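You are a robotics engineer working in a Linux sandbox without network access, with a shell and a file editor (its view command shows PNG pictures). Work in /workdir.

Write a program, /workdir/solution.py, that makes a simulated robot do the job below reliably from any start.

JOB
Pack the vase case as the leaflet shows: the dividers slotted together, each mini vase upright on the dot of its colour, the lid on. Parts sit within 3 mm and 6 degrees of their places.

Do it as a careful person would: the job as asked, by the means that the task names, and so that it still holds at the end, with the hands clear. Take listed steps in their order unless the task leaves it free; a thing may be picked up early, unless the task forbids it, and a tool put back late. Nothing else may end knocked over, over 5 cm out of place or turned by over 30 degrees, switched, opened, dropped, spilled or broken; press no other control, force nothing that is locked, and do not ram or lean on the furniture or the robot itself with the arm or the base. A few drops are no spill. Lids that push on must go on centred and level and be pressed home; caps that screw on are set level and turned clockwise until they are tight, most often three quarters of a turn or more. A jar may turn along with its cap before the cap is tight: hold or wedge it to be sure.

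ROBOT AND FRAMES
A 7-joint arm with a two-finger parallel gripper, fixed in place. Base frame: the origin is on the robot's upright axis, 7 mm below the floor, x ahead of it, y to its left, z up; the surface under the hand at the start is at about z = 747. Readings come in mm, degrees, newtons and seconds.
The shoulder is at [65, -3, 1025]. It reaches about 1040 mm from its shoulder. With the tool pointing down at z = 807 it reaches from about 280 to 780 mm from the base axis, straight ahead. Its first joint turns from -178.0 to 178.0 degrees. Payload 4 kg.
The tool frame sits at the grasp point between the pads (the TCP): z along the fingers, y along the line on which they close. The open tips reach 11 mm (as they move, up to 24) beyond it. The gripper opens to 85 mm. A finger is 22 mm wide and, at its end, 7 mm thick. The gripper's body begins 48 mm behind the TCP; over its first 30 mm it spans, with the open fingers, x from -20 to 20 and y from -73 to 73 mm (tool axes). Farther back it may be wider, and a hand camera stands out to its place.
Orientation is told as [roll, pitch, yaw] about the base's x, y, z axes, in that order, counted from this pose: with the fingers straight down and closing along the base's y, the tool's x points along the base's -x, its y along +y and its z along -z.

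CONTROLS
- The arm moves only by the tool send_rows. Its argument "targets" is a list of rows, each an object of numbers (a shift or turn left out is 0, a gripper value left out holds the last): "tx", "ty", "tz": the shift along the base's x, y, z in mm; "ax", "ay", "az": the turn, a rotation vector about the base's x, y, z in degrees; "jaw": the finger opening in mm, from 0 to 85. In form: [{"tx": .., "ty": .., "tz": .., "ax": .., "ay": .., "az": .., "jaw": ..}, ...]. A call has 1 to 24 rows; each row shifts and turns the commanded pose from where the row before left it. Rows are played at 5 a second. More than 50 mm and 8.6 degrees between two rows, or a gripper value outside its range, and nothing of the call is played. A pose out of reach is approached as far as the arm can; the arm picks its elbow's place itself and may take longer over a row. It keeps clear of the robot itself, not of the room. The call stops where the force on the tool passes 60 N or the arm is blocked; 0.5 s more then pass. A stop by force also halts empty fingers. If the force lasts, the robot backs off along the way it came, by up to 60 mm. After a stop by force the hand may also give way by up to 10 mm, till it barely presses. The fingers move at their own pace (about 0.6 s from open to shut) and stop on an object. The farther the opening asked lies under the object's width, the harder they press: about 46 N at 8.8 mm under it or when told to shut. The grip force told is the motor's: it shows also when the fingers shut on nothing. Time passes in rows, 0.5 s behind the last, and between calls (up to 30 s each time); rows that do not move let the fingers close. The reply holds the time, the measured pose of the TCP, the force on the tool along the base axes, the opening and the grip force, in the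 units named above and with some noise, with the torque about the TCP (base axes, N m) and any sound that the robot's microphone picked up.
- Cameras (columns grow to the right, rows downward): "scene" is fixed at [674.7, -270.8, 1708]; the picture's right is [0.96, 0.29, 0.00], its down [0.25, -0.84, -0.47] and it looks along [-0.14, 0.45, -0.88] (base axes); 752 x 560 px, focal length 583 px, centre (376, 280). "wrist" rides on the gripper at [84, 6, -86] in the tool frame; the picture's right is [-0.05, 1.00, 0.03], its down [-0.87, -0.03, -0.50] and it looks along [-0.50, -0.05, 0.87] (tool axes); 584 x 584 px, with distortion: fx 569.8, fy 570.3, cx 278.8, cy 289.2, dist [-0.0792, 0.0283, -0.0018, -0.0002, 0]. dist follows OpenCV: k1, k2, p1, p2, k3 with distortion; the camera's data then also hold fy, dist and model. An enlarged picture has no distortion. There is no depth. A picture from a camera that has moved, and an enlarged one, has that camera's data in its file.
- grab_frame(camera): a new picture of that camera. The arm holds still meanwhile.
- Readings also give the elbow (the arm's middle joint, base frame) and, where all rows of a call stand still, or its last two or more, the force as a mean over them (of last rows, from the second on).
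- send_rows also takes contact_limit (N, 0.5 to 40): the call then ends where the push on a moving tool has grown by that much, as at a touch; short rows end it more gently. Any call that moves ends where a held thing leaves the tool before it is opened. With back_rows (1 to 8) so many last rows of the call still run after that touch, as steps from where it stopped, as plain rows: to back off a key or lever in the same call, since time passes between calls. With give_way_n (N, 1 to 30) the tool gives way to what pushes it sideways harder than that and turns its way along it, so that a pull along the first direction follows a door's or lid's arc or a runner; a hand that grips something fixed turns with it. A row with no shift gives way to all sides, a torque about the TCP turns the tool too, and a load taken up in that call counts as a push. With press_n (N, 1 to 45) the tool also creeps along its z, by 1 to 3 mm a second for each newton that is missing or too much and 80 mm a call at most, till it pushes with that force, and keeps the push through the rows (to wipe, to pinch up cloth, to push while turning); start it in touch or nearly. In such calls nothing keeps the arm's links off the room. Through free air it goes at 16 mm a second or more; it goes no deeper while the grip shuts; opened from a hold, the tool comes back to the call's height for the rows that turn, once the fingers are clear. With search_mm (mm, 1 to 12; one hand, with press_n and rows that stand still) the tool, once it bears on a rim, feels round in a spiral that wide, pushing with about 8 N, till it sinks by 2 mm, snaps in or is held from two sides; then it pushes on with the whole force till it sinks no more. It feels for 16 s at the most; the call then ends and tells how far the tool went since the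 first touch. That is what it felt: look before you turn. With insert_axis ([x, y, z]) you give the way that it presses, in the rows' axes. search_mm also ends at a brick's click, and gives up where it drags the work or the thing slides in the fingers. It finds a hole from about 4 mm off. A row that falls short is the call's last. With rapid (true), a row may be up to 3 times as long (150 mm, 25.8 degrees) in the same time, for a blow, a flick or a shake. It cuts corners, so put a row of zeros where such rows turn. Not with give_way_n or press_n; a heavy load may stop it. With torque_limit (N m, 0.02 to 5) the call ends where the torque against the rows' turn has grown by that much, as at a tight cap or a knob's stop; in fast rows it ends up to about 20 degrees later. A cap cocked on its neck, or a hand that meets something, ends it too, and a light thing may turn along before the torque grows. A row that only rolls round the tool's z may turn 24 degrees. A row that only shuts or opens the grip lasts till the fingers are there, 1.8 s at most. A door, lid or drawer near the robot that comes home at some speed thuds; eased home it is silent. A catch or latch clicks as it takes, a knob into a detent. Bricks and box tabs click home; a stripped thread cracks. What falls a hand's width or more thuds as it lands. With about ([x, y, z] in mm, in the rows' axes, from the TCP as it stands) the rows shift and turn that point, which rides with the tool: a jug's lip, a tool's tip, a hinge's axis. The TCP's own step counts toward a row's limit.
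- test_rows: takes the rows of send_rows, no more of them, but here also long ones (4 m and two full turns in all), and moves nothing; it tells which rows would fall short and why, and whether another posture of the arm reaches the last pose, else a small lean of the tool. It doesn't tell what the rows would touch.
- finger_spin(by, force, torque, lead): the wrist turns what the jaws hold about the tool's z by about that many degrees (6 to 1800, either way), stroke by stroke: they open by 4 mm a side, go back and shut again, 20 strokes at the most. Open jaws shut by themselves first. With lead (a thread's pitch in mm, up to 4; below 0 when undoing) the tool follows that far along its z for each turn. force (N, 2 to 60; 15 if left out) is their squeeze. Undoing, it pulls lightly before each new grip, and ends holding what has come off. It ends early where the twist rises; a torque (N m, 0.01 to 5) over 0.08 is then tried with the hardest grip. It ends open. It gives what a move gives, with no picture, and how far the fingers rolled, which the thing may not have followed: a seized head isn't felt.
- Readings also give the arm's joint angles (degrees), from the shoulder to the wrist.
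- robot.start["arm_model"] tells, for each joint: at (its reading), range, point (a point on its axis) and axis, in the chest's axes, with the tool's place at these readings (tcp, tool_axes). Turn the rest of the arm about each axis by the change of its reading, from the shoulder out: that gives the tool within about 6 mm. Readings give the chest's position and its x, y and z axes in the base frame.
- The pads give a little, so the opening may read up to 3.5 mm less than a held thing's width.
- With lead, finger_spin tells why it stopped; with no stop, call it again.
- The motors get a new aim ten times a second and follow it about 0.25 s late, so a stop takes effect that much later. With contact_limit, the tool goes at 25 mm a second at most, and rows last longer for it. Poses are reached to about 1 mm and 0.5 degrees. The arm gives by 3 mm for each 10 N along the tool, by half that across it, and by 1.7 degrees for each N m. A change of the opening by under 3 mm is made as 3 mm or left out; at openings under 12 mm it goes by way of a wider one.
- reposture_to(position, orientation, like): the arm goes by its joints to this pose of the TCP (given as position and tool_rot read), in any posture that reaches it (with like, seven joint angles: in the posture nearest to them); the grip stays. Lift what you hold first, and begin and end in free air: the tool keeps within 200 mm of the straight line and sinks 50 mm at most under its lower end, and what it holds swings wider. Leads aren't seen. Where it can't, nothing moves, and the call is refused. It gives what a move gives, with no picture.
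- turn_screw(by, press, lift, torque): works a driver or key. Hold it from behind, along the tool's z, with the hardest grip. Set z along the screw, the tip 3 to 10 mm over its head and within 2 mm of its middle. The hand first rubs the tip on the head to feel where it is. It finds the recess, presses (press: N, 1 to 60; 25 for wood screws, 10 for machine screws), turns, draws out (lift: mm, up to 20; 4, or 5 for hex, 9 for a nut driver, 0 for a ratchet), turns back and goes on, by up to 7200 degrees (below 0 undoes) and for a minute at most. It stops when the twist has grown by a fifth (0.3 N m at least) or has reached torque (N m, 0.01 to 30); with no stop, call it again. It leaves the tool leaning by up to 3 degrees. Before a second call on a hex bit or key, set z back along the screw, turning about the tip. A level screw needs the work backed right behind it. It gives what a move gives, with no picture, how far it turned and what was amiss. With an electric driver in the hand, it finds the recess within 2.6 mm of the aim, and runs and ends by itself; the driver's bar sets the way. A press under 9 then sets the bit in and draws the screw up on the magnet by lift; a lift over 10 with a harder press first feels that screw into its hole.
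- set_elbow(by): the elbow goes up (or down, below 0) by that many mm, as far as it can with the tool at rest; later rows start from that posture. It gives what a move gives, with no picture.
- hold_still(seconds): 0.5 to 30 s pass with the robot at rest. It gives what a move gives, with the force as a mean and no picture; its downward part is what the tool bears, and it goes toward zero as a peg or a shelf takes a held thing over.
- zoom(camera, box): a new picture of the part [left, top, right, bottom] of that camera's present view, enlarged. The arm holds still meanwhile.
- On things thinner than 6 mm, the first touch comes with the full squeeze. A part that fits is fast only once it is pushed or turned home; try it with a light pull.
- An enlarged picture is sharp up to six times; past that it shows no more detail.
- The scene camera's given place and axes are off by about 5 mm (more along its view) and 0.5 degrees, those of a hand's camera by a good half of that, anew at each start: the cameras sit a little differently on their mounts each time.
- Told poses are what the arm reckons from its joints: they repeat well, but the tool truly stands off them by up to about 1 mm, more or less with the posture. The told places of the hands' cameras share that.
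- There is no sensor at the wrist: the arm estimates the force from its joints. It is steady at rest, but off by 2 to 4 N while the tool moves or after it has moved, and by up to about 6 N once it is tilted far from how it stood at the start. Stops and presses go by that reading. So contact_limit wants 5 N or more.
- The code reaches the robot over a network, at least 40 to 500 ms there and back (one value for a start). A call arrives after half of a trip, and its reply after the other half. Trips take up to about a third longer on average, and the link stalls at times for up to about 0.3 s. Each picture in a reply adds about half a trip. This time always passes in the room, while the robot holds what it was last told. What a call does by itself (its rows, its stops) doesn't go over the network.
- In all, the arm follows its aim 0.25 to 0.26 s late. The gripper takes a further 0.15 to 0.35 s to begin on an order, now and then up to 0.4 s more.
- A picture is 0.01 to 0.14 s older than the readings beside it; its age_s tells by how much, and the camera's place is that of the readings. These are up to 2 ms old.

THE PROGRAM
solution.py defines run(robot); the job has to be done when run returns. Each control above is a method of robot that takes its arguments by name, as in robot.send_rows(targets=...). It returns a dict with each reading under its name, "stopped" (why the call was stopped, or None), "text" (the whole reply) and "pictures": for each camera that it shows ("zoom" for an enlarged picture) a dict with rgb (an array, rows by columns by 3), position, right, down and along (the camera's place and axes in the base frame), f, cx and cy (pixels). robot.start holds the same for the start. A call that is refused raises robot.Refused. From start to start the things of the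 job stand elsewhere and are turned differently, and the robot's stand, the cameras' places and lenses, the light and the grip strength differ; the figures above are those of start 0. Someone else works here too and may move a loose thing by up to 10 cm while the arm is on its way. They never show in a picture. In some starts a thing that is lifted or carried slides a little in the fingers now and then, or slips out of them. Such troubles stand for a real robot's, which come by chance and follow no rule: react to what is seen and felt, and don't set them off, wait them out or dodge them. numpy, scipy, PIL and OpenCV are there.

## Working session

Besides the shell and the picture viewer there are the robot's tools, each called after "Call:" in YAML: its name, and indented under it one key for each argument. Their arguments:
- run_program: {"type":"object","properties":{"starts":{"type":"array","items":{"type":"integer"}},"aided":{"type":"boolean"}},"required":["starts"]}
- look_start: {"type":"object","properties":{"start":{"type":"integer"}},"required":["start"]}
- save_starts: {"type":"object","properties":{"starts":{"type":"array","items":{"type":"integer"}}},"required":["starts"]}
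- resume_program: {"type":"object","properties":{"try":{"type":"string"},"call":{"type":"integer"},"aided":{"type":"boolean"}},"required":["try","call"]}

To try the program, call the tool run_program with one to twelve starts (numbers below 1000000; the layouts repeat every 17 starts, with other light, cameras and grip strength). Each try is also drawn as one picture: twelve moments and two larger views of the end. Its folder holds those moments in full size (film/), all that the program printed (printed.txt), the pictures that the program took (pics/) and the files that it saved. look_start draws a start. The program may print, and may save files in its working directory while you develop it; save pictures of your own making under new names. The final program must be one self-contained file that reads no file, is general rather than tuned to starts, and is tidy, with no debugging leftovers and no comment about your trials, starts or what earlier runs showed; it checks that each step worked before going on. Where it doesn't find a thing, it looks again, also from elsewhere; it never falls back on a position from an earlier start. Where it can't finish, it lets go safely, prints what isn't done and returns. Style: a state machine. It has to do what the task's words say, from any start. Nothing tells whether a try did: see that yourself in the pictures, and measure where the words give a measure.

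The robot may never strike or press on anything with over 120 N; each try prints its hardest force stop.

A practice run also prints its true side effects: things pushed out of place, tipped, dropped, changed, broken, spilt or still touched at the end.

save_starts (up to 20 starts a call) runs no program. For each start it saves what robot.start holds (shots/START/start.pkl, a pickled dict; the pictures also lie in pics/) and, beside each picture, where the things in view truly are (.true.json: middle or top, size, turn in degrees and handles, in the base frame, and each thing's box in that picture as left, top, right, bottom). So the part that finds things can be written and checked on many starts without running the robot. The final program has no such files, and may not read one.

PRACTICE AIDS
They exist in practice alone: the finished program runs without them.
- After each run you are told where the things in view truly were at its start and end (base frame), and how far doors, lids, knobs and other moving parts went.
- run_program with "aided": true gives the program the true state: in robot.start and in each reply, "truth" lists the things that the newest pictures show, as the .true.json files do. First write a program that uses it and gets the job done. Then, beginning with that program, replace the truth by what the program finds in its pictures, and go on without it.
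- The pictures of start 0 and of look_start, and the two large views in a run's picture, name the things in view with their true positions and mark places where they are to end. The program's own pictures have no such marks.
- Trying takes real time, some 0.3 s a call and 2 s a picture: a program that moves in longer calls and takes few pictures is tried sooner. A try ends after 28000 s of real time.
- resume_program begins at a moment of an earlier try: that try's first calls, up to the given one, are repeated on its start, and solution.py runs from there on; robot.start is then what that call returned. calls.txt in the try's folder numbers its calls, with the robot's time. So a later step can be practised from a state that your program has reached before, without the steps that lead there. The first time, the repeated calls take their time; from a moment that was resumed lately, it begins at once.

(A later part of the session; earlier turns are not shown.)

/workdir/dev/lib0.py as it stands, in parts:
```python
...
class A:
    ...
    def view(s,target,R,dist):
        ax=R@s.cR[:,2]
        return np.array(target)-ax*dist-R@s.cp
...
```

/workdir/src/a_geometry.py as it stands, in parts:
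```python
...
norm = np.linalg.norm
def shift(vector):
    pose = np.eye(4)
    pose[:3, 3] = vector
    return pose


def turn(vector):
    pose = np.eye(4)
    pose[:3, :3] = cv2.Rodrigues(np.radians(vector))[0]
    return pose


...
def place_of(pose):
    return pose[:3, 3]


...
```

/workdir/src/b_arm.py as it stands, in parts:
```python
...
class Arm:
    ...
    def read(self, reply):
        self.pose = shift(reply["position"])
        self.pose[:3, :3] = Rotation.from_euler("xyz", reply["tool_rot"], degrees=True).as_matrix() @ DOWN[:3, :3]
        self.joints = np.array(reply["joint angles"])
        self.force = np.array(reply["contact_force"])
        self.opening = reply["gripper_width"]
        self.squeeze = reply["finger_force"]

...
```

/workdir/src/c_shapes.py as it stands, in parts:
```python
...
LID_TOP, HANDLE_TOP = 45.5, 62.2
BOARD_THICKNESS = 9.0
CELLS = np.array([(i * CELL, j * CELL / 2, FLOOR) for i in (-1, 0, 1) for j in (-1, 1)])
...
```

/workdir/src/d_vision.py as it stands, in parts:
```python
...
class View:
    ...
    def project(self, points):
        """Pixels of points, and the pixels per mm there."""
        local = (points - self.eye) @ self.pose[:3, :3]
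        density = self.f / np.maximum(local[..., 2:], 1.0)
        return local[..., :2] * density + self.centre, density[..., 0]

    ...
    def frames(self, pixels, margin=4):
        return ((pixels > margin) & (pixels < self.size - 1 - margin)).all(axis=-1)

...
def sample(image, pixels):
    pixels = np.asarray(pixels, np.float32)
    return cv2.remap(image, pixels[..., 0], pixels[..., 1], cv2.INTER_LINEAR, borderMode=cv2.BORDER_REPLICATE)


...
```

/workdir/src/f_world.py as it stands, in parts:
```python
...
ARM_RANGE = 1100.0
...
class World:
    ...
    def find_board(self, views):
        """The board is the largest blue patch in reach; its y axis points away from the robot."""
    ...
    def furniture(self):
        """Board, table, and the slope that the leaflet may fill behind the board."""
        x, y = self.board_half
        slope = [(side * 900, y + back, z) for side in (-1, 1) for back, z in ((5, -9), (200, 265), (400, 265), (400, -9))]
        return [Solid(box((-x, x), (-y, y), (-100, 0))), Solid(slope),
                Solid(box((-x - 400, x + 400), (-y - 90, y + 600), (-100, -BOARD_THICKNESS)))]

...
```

```bash
cd /workdir && cat src/e_parts.py src/f_world.py
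```

```text
# ------------------------------------------------------------------- parts


@dataclass
class Grasp:
    tool: np.ndarray  # the tool in the part's frame
    opened: float
    shut: float
    cost: float


def pinch(point, roll, pitch, depth, width):
    """The tool pose whose fingertips reach `depth` past a point of a part."""
    return shift(point) @ turn(Z * roll) @ turn(Y * pitch) @ DOWN @ shift(Z * (depth - fingertip(width)))


class Part:
    """A thing of the job. Its frame is at the middle of its foot, z up."""
    needed = 0.7  # support at which a sighting counts
    play = np.array([4, 0.5, 4, 1, 8, 1.0])  # how it can shift in the fingers, along the tool's axes
    hover = 0.0  # height over its seat from which it is aimed
    press = 0.0  # force with which it is pushed home

    def __init__(self, name, shape, seat=None):
        self.name, self.shape, self.seat = name, shape, seat
        self.pose = None  # where it was seen last
        self.missing = True
        self.packed = False

    def standing(self, point, yaw):
        return self.shape.resting(turn(Z * yaw), point)


class Case(Part):
    needed = 0.55

    def __init__(self, scale):
        super().__init__("case", case_shape(scale))
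        self.colours = None  # of the dots, in the order of CELLS

    def sightings(self, view, world):
        """Any two neighbouring dots, or packed vases, suggest where the case is."""
        scale = self.shape.scale
        marks = np.vstack([spots(view, colour, world.mark_height(colour), 16, 3) for colour in VASE_ORDER])
        marks = marks[world.on_table(marks)] * [1, 1, 0] + Z * world.level
        cells = CELLS * [scale, scale, 0]
        options = []
        for (a, b), (c, d) in itertools.product(itertools.combinations(marks, 2), itertools.combinations(cells, 2)):
            if norm(c - d) < 1.1 * CELL * scale and abs(norm(a - b) - norm(c - d)) < 8:
                guess = shift((a + b) / 2) @ turn(Z * (heading(b - a) - heading(d - c))) @ shift(-(c + d) / 2)
                apart = norm(apply(guess, cells)[:, None] - marks, axis=2).min(axis=1)
                options.append((np.minimum(apart, 15).sum(), guess))
        guesses = [guess for misfit, guess in sorted(options, key=lambda option: option[0])[:16] if misfit < 58]
        return recognise(view, self.shape, guesses, ABOUT_LEVEL, 9)

    def colour_table(self, view, pose, world):
        """How much each cell (rows) shows each colour (columns)."""
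        ring = at_height(rectangle(6, 6), 0)
        table = np.zeros((len(CELLS), len(VASE_ORDER)))
        for column, colour in enumerate(VASE_ORDER):
            middles = apply(pose, CELLS * self.shape.scale) * [1, 1, 0] + Z * world.mark_height(colour)
            table[:, column] = sample(view.paint(colour), view.project(middles[:, None] + ring)[0]).mean(axis=1)
        return table ** 2


class Divider(Part):
    needed = 0.62
    play = np.array([4, 0.5, 4, 0.15, 8, 0.4])
    hover = RIM - FLOOR + 8
    press = 8.0

    def __init__(self, name, scale, seat, crosswise):
        self.half = (SHORT_HALF if crosswise else LONG_HALF) * scale
        self.crosswise = crosswise
        slots = (0,) if crosswise else (-CELL / 2, CELL / 2)
        super().__init__(name, divider_shape(scale, self.half / scale, slots, slots_up=not crosswise), seat)

    def sightings(self, view, world):
        """Each straight white edge may be the top or the foot of a divider."""
        height = DIVIDER_HEIGHT * self.shape.scale
        guesses = []
        for pixels in view.white_lines():
            for z in (0, height):
                a, b = view.on_level(pixels, world.level + z) - Z * z
                if 25 < norm(b - a) < 2 * self.half + 10 and world.on_table(np.array([a, b])).all():
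                    inward = unit(b - a) * (self.half - 2)
                    guesses += [self.standing(middle, heading(b - a)) for middle in (a + inward, b - inward)]
        seen = recognise(view, self.shape, guesses, FLAT_ON_BOARD, 4, tries=10)
        return [sighting for sighting in seen if self.ends_show(view, sighting.pose)]

    def ends_show(self, view, pose):
        """Whether the white stops at both ends, so that this is no piece of something longer."""
        top = DIVIDER_HEIGHT * self.shape.scale - 2
        points = apply(pose, [[(side * (self.half + x), 0, top) for x in (-8, -5, 5, 8)] for side in (-1, 1)])
        colours = sample(view.rgb, view.project(points)[0])
        change = norm(colours[:, :2].mean(axis=1) - colours[:, 2:].mean(axis=1), axis=1)
        return view.shows(points.reshape(-1, 3)).all() and change.min() > 0.15

    def grasps(self):
        """By the faces; a short divider is held beside its slot, clear of the long one."""
        top = DIVIDER_HEIGHT * self.shape.scale
        offsets = (17, 25, 33, -17, -25) if self.crosswise else (0, 10, -10, 45, -45)
        return [Grasp(twin @ pinch((x, 0, top), 0, 0, 15, 2), 13, 0, abs(x) + 20 * (x < 0))
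                for twin in self.shape.symmetries for x in offsets]


class Vase(Part):
    play = np.array([4, 1, 4, 3, 12, 12.0])
    hover = VASE_HEIGHT + 8

    def __init__(self, colour, scale, seat):
        super().__init__(f"{colour} vase", vase_shape(scale, colour), seat)
        self.colour = colour

    def sightings(self, view, world):
        seen = []
        for spot in spots(view, self.colour, world.level + 27, 24, 5):
            if not world.on_table(spot):
                continue
            foot = spot * [1, 1, 0] + Z * world.ground(spot)
            seen += recognise(view, self.shape, [self.standing(foot, yaw) for yaw in (0, 30, 60)], ANY_WAY, 12)
            if max(sighting.support for sighting in seen) < 0.85:
                attitudes = [turn(Z * yaw) @ turn(Y * lean) @ turn(Z * roll) for yaw in range(0, 360, 30)
                             for lean in (20, 90) for roll in (-21, 21)]
                attitudes += [turn(Z * yaw) @ turn(Y * 180) for yaw in (0, 30, 60)]
                guesses = [self.shape.resting(attitude, foot) for attitude in attitudes]
                seen += recognise(view, self.shape, guesses, ANY_WAY, 10, tries=10)
        return sorted(seen, key=lambda sighting: -sighting.merit)

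    def grasps(self):
        """Across two corners, which leaves room in a full case; lightly, for the vase is paper."""
        scale = self.shape.scale
        grasps = []
        for roll in np.arange(0, 360, 22.5):
            if roll % 90 == 0:
                continue
            by_corners = roll % 90 == 45
            width = (43 if by_corners else 40.5) * scale
            for pitch in (0, 15, 25, 35, 45, 60, 70, 90, 105, 120, 135):
                height = np.interp(pitch, (0, 15, 45, 60), (DIVIDER_HEIGHT * scale + 12, 38, 33, 28))
                for side, room in itertools.product({-pitch, pitch}, (17, 10)):
                    cost = pitch + 30 * (not by_corners) + (17 - room) * 3
                    grasps.append(Grasp(pinch(Z * height, roll, side, 9, width), width + room, width - 5.2, cost))
        return grasps


class Lid(Part):
    needed = 0.4
    play = np.array([3, 0.7, 2, 0.5, 4, 1.0])
    hover = FLOOR + VASE_HEIGHT - LEDGE + 8
    press = 15.0

    def __init__(self, scale, seat):
        super().__init__("lid", lid_shape(scale), seat)

    def sightings(self, view, world):
        seen = []
        for spot in spots(view, "handle", world.level + 55, 12, 6):
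            if world.on_table(spot):
                guesses = [self.standing(spot - Z * 55, yaw) for yaw in range(0, 180, 9)]
                seen += recognise(view, self.shape, guesses, FLAT_ON_BOARD, 9, tries=2)
        return sorted(seen, key=lambda sighting: -sighting.merit)

    def grasps(self):
        scale = self.shape.scale
        tips = Z * (LID_TOP * scale + 2.5)
        return [Grasp(pinch(tips, roll, 0, 0, width * scale), width + 16, width * scale - 7, width)
                for roll, width in ((0, 17.8), (180, 17.8), (90, 31.5), (270, 31.5))]


# ------------------------------------------------------------------- world

MAP_STEP = 5.0
ARM_RANGE = 1100.0


def bare_board(view, points):
    """At which of the points the view shows the blue board."""
    pixels = view.project(points)[0]
    hue, saturation, value = sample(view.hsv, pixels).transpose(2, 0, 1)
    return view.frames(pixels) & (abs(hue - 212) < 32) & (saturation > 0.13) & (value > 0.12)


class World:
    """What is known about the board and the things on it."""

    def __init__(self, level):
        self.level = level  # height of the board's top
        self.board, self.board_half, self.fixed = None, None, []
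        self.case = Case(1.0)
        self.parts = []
        self.held = None
        axis = np.arange(-ARM_RANGE, ARM_RANGE, MAP_STEP)
        self.grid = np.stack(np.meshgrid(axis, axis, level), axis=-1)[:, :, 0]
        self.bare = np.zeros(self.grid.shape[:2], bool)

    def find_board(self, views):
        """The board is the largest blue patch in reach; its y axis points away from the robot."""
        self.grid[..., 2] = self.level
        self.bare = np.any([bare_board(view, self.grid) for view in views], axis=0)
        self.bare &= norm(self.grid[..., :2], axis=-1) < ARM_RANGE
        patches, count = ndimage.label(ndimage.binary_opening(self.bare, iterations=3))
        if not count:
            return False
        largest = patches == np.bincount(patches.ravel())[1:].argmax() + 1
        middle, size, yaw = cv2.minAreaRect(self.grid[largest][:, :2].astype(np.float32))
        if min(size) < 200:
            return False
        self.board = shift([*middle, self.level]) @ turn(Z * (yaw + 90 * (size[0] < size[1])))
        if self.board[:2, 1] @ middle < 0:
            self.board = self.board @ turn(Z * 180)
        self.board_half = np.array([max(size), min(size)]) / 2
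        self.fixed = self.furniture()
        return True

    def unpack_kit(self, view, pose, scale):
        """Lists the parts in the leaflet's order, with their seats in the case."""
        self.level = self.board[2, 3] = pose[2, 3]
        self.case = Case(scale)
        self.case.pose, self.case.missing = pose, False
        table = self.case.colour_table(view, pose, self)
        self.case.colours = [VASE_ORDER[column] for column in linear_sum_assignment(-table)[1]]
        floor = shift(Z * FLOOR * scale)
        self.parts = [Divider("long divider", scale, floor, crosswise=False)]
        self.parts += [Divider(f"{which} short divider", scale, floor @ shift(X * x * scale) @ turn(Z * 90), crosswise=True)
                       for which, x in (("first", -CELL / 2), ("second", CELL / 2))]
        self.parts += [Vase(colour, scale, shift(CELLS[self.case.colours.index(colour)] * scale)) for colour in VASE_ORDER]
        self.parts += [Lid(scale, shift(Z * LEDGE * scale))]

    def on_table(self, points):
        return (abs(apply(inverse(self.board), points)[..., :2]) < self.board_half + [220, 100]).all(axis=-1)

    def ground(self, point):
        on_board = (abs(apply(inverse(self.board), point)[:2]) < self.board_half).all()
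        return self.level - BOARD_THICKNESS * (not on_board)

    def mark_height(self, colour):
        """The height at which a cell shows its colour: that of its dot, or of its vase."""
        packed = any(part.packed and part.name.startswith(colour) for part in self.parts)
        return self.level + FLOOR + 42 * packed

    def seat_of(self, part):
        return self.case.pose @ part.seat

    def things(self, *but):
        return [part for part in [self.case, *self.parts] if not part.missing and part not in (*but, self.held)]

    def blockers(self, part):
        return [(solid, other.pose) for other in self.things(part) for solid in other.shape.opaque]

    def put(self, part, pose):
        """Notes where a part is; what is packed goes with the case."""
        if part is self.case:
            for other in self.parts:
                if other.packed:
                    other.pose = pose @ inverse(part.pose) @ other.pose
        part.pose, part.missing = pose, False

    def settled(self, view, part, sighting):
        """A part that seems to stand upright on the board or the table is fitted as doing so."""
        for level in (self.level, self.level - BOARD_THICKNESS):
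            if lean_of(sighting.pose) < 5 and abs(sighting.pose[2, 3] - level) < 4.5:
                foot = view.on_level(view.project(place_of(sighting.pose))[0], level)
                guess = part.standing(foot, heading(sighting.pose[:3, 0]))
                upright = fit(view, part.shape, guess, FLAT_ON_BOARD, 3, self.blockers(part))
                if upright.support > sighting.support - 0.08:
                    return upright
        return sighting

    def follow(self, view, part):
        """Fits a part where it was seen last."""
        stands = lean_of(part.pose) < 1
        sighting = fit(view, part.shape, part.pose, FLAT_ON_BOARD if stands else ANY_WAY, 4, self.blockers(part))
        return self.settled(view, part, sighting)

    def taken(self, part, pose):
        """Whether another thing is known to be where this sighting puts the part."""
        inner = apply(pose, part.shape.middle + 0.8 * (part.shape.corners - part.shape.middle))
        for other in self.things(part):
            local = apply(inverse(other.pose), inner)
            if np.mean(np.min([solid.distance(local) for solid in other.shape.solids], axis=0) < 1.5) > 0.5:
                return True
        return False

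    def discover(self, view, part):
        """Searches a whole view for a part. Returns whether it is there."""
        for sighting in part.sightings(view, self):
            if sighting.support < part.needed - 0.25:
                continue
            pose = self.by_colours(view, sighting.pose) if part is self.case else sighting.pose
            before = part.pose, part.missing
            self.put(part, pose)
            sighting = self.follow(view, part) if self.parts else sighting
            if sighting.support > part.needed and sighting.shown > 0.45 and not self.taken(part, sighting.pose):
                self.put(part, sighting.pose)
                return True
            self.put(part, before[0])
            part.missing = before[1]
        return False

    def by_colours(self, view, pose):
        """The case's pose, turned the way round in which its colours match."""
        if self.case.colours is None:
            return pose
        columns = [VASE_ORDER.index(colour) for colour in self.case.colours]
        return max((pose @ twin for twin in self.case.shape.symmetries),
                   key=lambda twin: self.case.colour_table(view, twin, self)[range(len(CELLS)), columns].sum())

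    def locate(self, view, part, least_shown=0.4):
        """Finds a part in a view, where it was or elsewhere. Returns whether it is there."""
        if part.pose is not None:
            sighting = self.follow(view, part)
            if sighting.support > part.needed + 0.1 and sighting.shown > least_shown:
                self.put(part, sighting.pose)
                return True
        return self.discover(view, part)

    def review(self, view, but=None):
        """Notices loose things that are no longer where they were."""
        for part in self.things(but):
            if not part.packed and view.shows(apply(part.pose, part.shape.corners)).mean() > 0.8:
                sighting = self.follow(view, part)
                if sighting.shown > 0.7 and sighting.support < part.needed - 0.2:
                    part.missing = not self.discover(view, part)

    def furniture(self):
        """Board, table, and the slope that the leaflet may fill behind the board."""
        x, y = self.board_half
        slope = [(side * 900, y + back, z) for side in (-1, 1) for back, z in ((5, -9), (200, 265), (400, 265), (400, -9))]
        return [Solid(box((-x, x), (-y, y), (-100, 0))), Solid(slope),
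                Solid(box((-x - 400, x + 400), (-y - 90, y + 600), (-100, -BOARD_THICKNESS)))]

    def clearance(self, points, *but):
        """How near the points come to the furniture or to a thing."""
        local = apply(inverse(self.board), points)
        nearest = min(solid.distance(local).min() for solid in self.fixed)
        for part in self.things(*but):
            near = points[norm(points - part.shape.centre(part.pose), axis=1) < part.shape.radius + max(nearest, 0)]
            if len(near):
                local = apply(inverse(part.pose), near)
                nearest = min(nearest, *(solid.distance(local).min() for solid in part.shape.solids))
        return nearest

    def free_places(self, part, count=3):
        """Roomy places on the bare board, at an easy reach, where a part can be put down."""
        room = ndimage.distance_transform_edt(ndimage.binary_closing(self.bare)) * MAP_STEP
        points, room = self.grid[room > 35], room[room > 35] + 25
        for other in self.things(part):
            local = apply(inverse(other.pose), points + Z * 3)
            room = np.min([room, *(solid.distance(local) for solid in other.shape.solids)], axis=0)
        worth = np.minimum(room, 110) - 0.5 * np.maximum(abs(norm(points[:, :2], axis=1) - 590) - 70, 0)
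        places = []
        for point in points[room > part.shape.radius][np.argsort(-worth[room > part.shape.radius])]:
            if len(places) < count and all(norm(point - place) > 70 for place in places):
                places.append(point * [1, 1, 0] + Z * self.level)
        return places


def calibrate(shots, case):
    """Solves for the wrist camera's offset on its mount, the case's pose and the kit's scale.

    `shots` are (view, sighting) pairs of the empty case from several sides.
    Also returns the worst view's error in mm.
    """
    lines = []
    for view, sighting in shots:
        on_dots = sighting.match.hits(sighting.pose) & (sighting.match.owners == 0)
        twin = inverse(case.shape.twin_near(sighting.pose, case.pose)) @ sighting.pose
        lines.append((view.told, apply(twin, sighting.match.points[on_dots]) / case.shape.scale,
                      sighting.match.planes[on_dots] @ view.pose[:3, :3]))

    def unpack(x):
        return displacement(x[:6]), case.pose @ displacement(x[6:12]), 1 + x[12] / 100

    def misses(x):
        correction, pose, scale = unpack(x)
        return [(apply(inverse(told @ correction) @ pose, points * scale) * planes).sum(axis=1)
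                for told, points, planes in lines]

    doubt = np.array([8, 8, 8, 1, 1, 1, 100, 100, 100, 0.3, 0.3, 100, 10])
    x = least_squares(lambda x: np.concatenate([*misses(x), x / doubt]), np.zeros(13), loss="soft_l1", f_scale=0.5).x
    return *unpack(x), max(math.sqrt(np.mean(miss ** 2)) for miss in misses(x))
```

```bash
cd /workdir && cat dev/tv.py dev/t2.py dev/mont.py; ls runs shots | head -80; nproc; free -g
```

```text
"""offline helpers"""
import sys,pickle,glob,time
sys.path.insert(0,'/workdir/dev')
from mont import mont
exec(''.join(open(f).read() for f in sorted(glob.glob('/workdir/src/*.py'))))
np.set_printoptions(suppress=True,precision=2,linewidth=200)
def draw(view,sights,img=None,k=1):
    if img is None: img=cv2.resize((view.rgb[...,::-1]*255).astype(np.uint8),None,fx=k,fy=k,interpolation=cv2.INTER_CUBIC)
    for s in sights:
        if s is None or not len(s.match.points): continue
        uv=(view.project(apply(s.pose,s.match.points))[0]+.5)*k-.5
        for u,h in zip(uv,s.match.hits(s.pose)): cv2.circle(img,(int(round(u[0])),int(round(u[1]))),1 if k>1 else 0,(0,255,0) if h else (255,0,255),-1)
    return img
def crop(view,s,k=3,size=300,shape=None):
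    img=draw(view,[s],k=k)
    if not len(s.match.points): return cv2.resize(img,(size,size))
    uv=view.project(apply(s.pose,s.match.points))[0]*k; c=(uv.min(0)+uv.max(0))/2; h=int(np.ptp(uv,axis=0).max()*1.25+20)
    return cv2.resize(cv2.getRectSubPix(img,(h,h),(float(c[0]),float(c[1]))),(size,size),interpolation=cv2.INTER_AREA)
def tpose(t): return shift([*t['centre'][:2],t['foot_top_z'][0]])@turn(Z*t['yaw'])
def load6(s):
    d=pickle.load(open(f'/workdir/runs/006_start{s}/log.pkl','rb')); V=[]
    for t,p in [('start',d['start']['pictures']['wrist'])]+d['log']:
        if 'dist' in p:
            v=View(p); v.hand=[(h,v.told@inverse(d['M'])) for h in hand_solids(85)[:6]]; V.append((t,v))
    d['scale']=d['truth']['blue project board'][0]['size'][0]/805
    return d,V
S6=(1,2,7,8,10,12,13,14,16,22)
from tv import *
import json
for i in range(17):
    st=pickle.load(open(f'../shots/{i}/start.pkl','rb')); w=World(756.); ok=w.find_board([View(st['pictures']['scene'])])
    T={t['name']:t for f in ('scene','wrist') for t in json.load(open(f'../shots/{i}/pics/000_{f}.true.json'))['things']}; B=T.get('blue project board')
    print(i,ok,w.board_half*2,*((place_of(w.board)[:2]-B['centre'][:2],round(heading(w.board[:,0])-B['yaw'],1),B['size'][:2]) if B else ()))
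out={}
for s in S6:
    d,V=load6(s); t0=time.time(); w=World(756.); sv=[v for t,v in V if t=='survey']; w.find_board(sv)
    shots=[]
    for t,v in V:
        S=w.case.sightings(v,w)
        if S and S[0].support>.6 and S[0].shown>.6: shots.append((v,fit(v,w.case.shape,S[0].pose,np.array([50,50,50,3,3,50.]),3)))
    P=shots[-1][1].pose; w.case.pose=shift(place_of(P))@turn(Z*heading(P[:,0]))
    C,P,k,e=calibrate(shots,w.case)
    for t,v in V: v.pose=v.told@C
    w.unpack_kit([v for v,_ in shots if v in sv][0],P,k)
    print(s,len(shots),place_of(C),turn_of(C),'k',round(k,4),round(d['scale'],4),'e',round(e,2),place_of(P)-place_of(tpose(d['truth']['vase case'][0])),''.join(c[0] for c in w.case.colours),w.board_half*2)
    for p in w.parts:
        for v in sv:
            if p.missing: w.discover(v,p)
        n=p.name.split()[-2] if 'lid' not in p.name else 'lid'
        ts=[t for k_,tt in d['truth'].items() for t in tt if n in k_ and 'board' not in k_]
        if p.missing: print('   MISSING',p.name); continue
        t=min(ts,key=lambda t:norm(p.shape.centre(p.pose)-t['centre'])); e=p.shape.centre(p.pose)-t['centre']
        if norm(e)>2.5 or t['tilt']>0 or lean_of(p.pose)>1: print('   ',p.name,e,round(lean_of(p.pose)),t['tilt'])
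    out[s]=(C,k,[(p.name,p.pose) for p in [w.case]+w.parts])
print(time.time()-t0); pickle.dump(out,open('cal6.pkl','wb'))
import sys,cv2,numpy as np
def mont(files,out,cols=3,size=None):
    ims=[cv2.imread(f) if isinstance(f,str) else f for f in files]
    if size: ims=[cv2.resize(m,None,fx=size/m.shape[1],fy=size/m.shape[1],interpolation=cv2.INTER_AREA) for m in ims]
    h=max(m.shape[0] for m in ims); w=max(m.shape[1] for m in ims)
    rows=(len(ims)+cols-1)//cols
    M=np.zeros((rows*h,cols*w,3),np.uint8)
    for i,m in enumerate(ims):
        m=m.copy()
        if isinstance(files[i],str): cv2.putText(m,files[i].split('/')[-1][:-4],(4,14),0,.5,(0,0,255),1)
        M[i//cols*h:i//cols*h+m.shape[0],i%cols*w:i%cols*w+m.shape[1]]=m
    cv2.imwrite(out,M,[cv2.IMWRITE_JPEG_QUALITY,92])
if __name__=='__main__':
    mont(sys.argv[4:],sys.argv[1],int(sys.argv[2]),int(sys.argv[3]) or None)
runs:
002_start0
003_start0
004_start0
005_start0
006_start1
006_start10
006_start12
006_start13
006_start14
006_start16
006_start2
006_start22
006_start7
006_start8

shots:
0
1
10
11
12
13
14
15
16
2
3
4
5
6
7
8
9
2
               total        used        free      shared  buff/cache   available
Mem:               3           0           3           0           0           3
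Swap:              0           0           0
```

```bash
cd /workdir && python dev/mont.py v/a.jpg 3 520 shots/7/pics/000_scene.png shots/2/pics/000_scene.png shots/8/pics/000_scene.png shots/10/pics/000_scene.png shots/13/pics/000_scene.png shots/14/pics/000_scene.png
```

```text
(no output)
```

View /workdir/v/a.jpg

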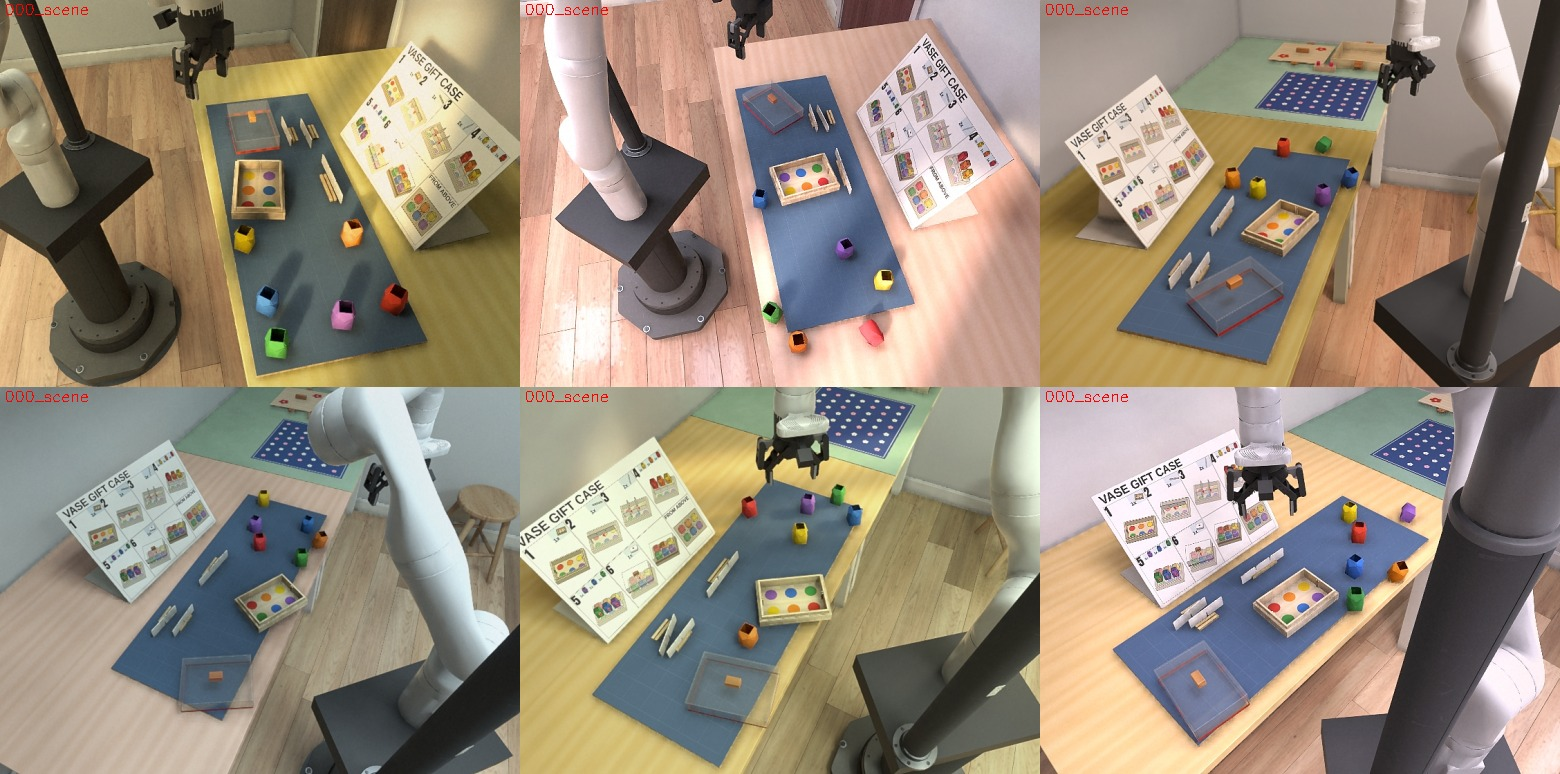

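```bash
cd /workdir && python - <<'E'
import re
s=open('src/f_world.py').read()
a=s.index('def bare_board'); b=s.index('class World')
s=s[:a]+'''def blueness(view, points):
    """How much bluer than red the view shows the points; NaN for those outside it."""
    pixels = view.project(points)[0]
    red, green, blue = sample(view.rgb, pixels).transpose(2, 0, 1)
    return np.where(view.frames(pixels), np.log((blue + 0.04) / (red + 0.04)), np.nan)


'''+s[b:]
a=s.index('    def find_board'); b=s.index('    def unpack_kit')
s=s[:a]+'''    def find_board(self, views):
        """The board is the blue patch of its size; its y axis points away from the robot."""
        self.grid[..., 2] = self.level
        blue = np.fmax.reduce([blueness(view, self.grid) for view in views])
        in_range = norm(self.grid[..., :2], axis=-1) < ARM_RANGE
        options = []
        for threshold in np.arange(-0.2, 0.9, 0.05):
            patches, count = ndimage.label(ndimage.binary_opening((blue > threshold) & in_range, iterations=2))
            if count:
                patch = patches == np.bincount(patches.ravel())[1:].argmax() + 1
                middle, size, yaw = cv2.minAreaRect(self.grid[patch][:, :2].astype(np.float32))
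                misfit = abs(np.sort(size)[::-1] - BOARD_SIZE * self.case.shape.scale).sum()
                pose = shift([*middle, self.level]) @ turn(Z * (yaw + 90 * (size[0] < size[1])))
                options.append((misfit, misfit - 0.02 * patch.sum(), pose, patch))
        options = [option for option in options if option[0] < 120]
        if not options:
            return False
        _, _, pose, self.bare = min(options, key=lambda option: option[1])
        self.board = pose @ turn(Z * 180 * (pose[:3, 1] @ place_of(pose) < 0))
        self.board_half = BOARD_SIZE * self.case.shape.scale / 2
        self.fixed = self.furniture()
        return True

'''+s[b:]
open('src/f_world.py','w').write(s)
s=open('src/c_shapes.py').read()
s=s.replace("BOARD_THICKNESS = 9.0","BOARD_SIZE, BOARD_THICKNESS = np.array([805.0, 316.0]), 9.0")
open('src/c_shapes.py','w').write(s)
E
cd dev && time python t2.py
```

```text
0 True [805. 316.] [ 1.78 14.82] 0.3 [805.0, 316.0]
1 True [805. 316.]
2 True [805. 316.] [-0.78 -6.38] -0.5 [780.0, 306.0]
3 True [805. 316.] [5.9  2.31] -0.4 [798.0, 314.0]
4 True [805. 316.] [  5.02 -15.12] 0.4 [821.0, 322.0]
5 True [805. 316.] [  6.72 -13.4 ] 0.0 [805.0, 316.0]
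6 True [805. 316.] [-10.99  -3.69] 0.1 [810.0, 318.0]
7 True [805. 316.] [ 2.81 -1.96] 0.7 [828.0, 325.0]
8 True [805. 316.]
9 True [805. 316.] [1.62 8.46] 0.5 [833.0, 327.0]
10 True [805. 316.]
11 True [805. 316.] [12.98 -5.98] -0.2 [778.0, 306.0]
12 True [805. 316.] [-18.98  12.79] -0.4 [805.0, 316.0]
13 True [805. 316.] [-7.66 -4.85] -0.5 [817.0, 321.0]
14 True [805. 316.] [ 6.07 -9.45] 0.4 [816.0, 320.0]
15 True [805. 316.] [6.92 1.49] 0.2 [836.0, 328.0]
16 True [805. 316.]
1 3 [ 1.44 -0.63 -2.54] [ 0.11 -0.26 -0.05] k 0.9986 1.0112 e 0.4 [0.2  0.49 0.92] ypobrg [805. 316.]
    red vase [ 0.44 -0.77 -4.91] 20 19
2 4 [-1.    0.79 -0.42] [ 0.16  0.07 -0.21] k 0.9607 0.9689 e 0.29 [0.29 0.17 1.51] ypobrg [805. 316.]
    red vase [0.5  1.22 1.76] 92 92
    blue vase [-1.06 -2.71 -7.65] 0 0
    green vase [ 0.06 -2.09 -5.78] 13 11
7 4 [ 0.17 -4.26  6.79] [ 0.09 -0.15 -0.33] k 1.0144 1.0286 e 0.47 [-1.28  0.53 -0.48] ypobrg [805. 316.]
    yellow vase [ 1.57 -1.21  3.58] 2 0
    orange vase [-4.29  1.87  3.74] 1 0
    red vase [-3.97 -0.52  4.89] 1 0
8 3 [ 0.4   1.48 -2.25] [-0.31 -0.03  0.22] k 0.9597 0.9727 e 0.53 [ 0.25 -0.18  0.66] ypobrg [805. 316.]
    orange vase [-1.4  -2.25  0.51] 0 0
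    purple vase [-1.26  1.52 -4.07] 7 0
    blue vase [ 0.14  0.3  -0.24] 17 17
    green vase [-1.36  0.19  0.82] 91 92
10 3 [ 0.76 -0.01  2.44] [ 0.11  0.02 -0.13] k 0.9728 0.9801 e 0.2 [-0.44  0.58  0.54] ypobrg [805. 316.]
    orange vase [-0.12 -0.25 -2.9 ] 14 13
12 4 [ 0.64 -2.37 -2.62] [-0.21  0.16  0.14] k 0.9929 1.0 e 0.27 [0.52 0.31 0.35] ypobrg [805. 316.]
13 3 [-0.85 -3.35  5.03] [-0.05  0.2   0.19] k 1.0019 1.0149 e 0.31 [-0.19  0.14  3.33] ypobrg [805. 316.]
    long divider [ 0.04 -1.48  3.85] 0 0
    first short divider [-0.53 -1.22  3.76] 0 0
    second short divider [-0.46 -0.93  3.75] 0 0
    yellow vase [-1.34 -0.4   3.3 ] 0 0
    orange vase [-0.6  -0.68  3.36] 0 0
    red vase [-1.53 -1.82  3.31] 0 0
    purple vase [-0.17 -0.92  3.32] 0 0
    blue vase [-2.06 -2.97 -5.7 ] 0 0
    green vase [-0.93 -0.42  3.25] 0 0
    lid [ 0.74 -0.88  3.39] 0 0
14 4 [ 2.02 -2.63  1.2 ] [-0.07  0.24 -0.04] k 1.0025 1.0137 e 0.29 [ 0.22 -0.12  2.05] ypobrg [805. 316.]
    orange vase [ 1.03 -0.44  2.25] 18 17
    purple vase [-0.04  0.98  3.46] 92 92
    green vase [-1.44 -2.15 -6.93] 0 0
16 3 [0.92 0.22 1.07] [ 0.17 -0.21  0.11] k 1.0126 1.0261 e 0.39 [-1.33 -0.02 -0.65] ypobrg [805. 316.]
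    orange vase [-2.39  0.7   4.04] 1 0
    red vase [-5.28  1.41  5.49] 0 0
    blue vase [-2.83  0.17 -1.41] 0 0
22 3 [-2.67  0.42  5.81] [-0.34  0.27 -0.78] k 0.9914 1.0 e 0.25 [1.   0.67 0.15] ypobrg [805. 316.]
    first short divider [-2.67  3.26  0.41] 0 0
    second short divider [-1.92  3.14  0.38] 0 0
   MISSING orange vase
    green vase [0.33 3.01 0.77] 0 0
9.434733152389526
real	1m27.064s
user	1m26.994s
sys	0m0.508s
```

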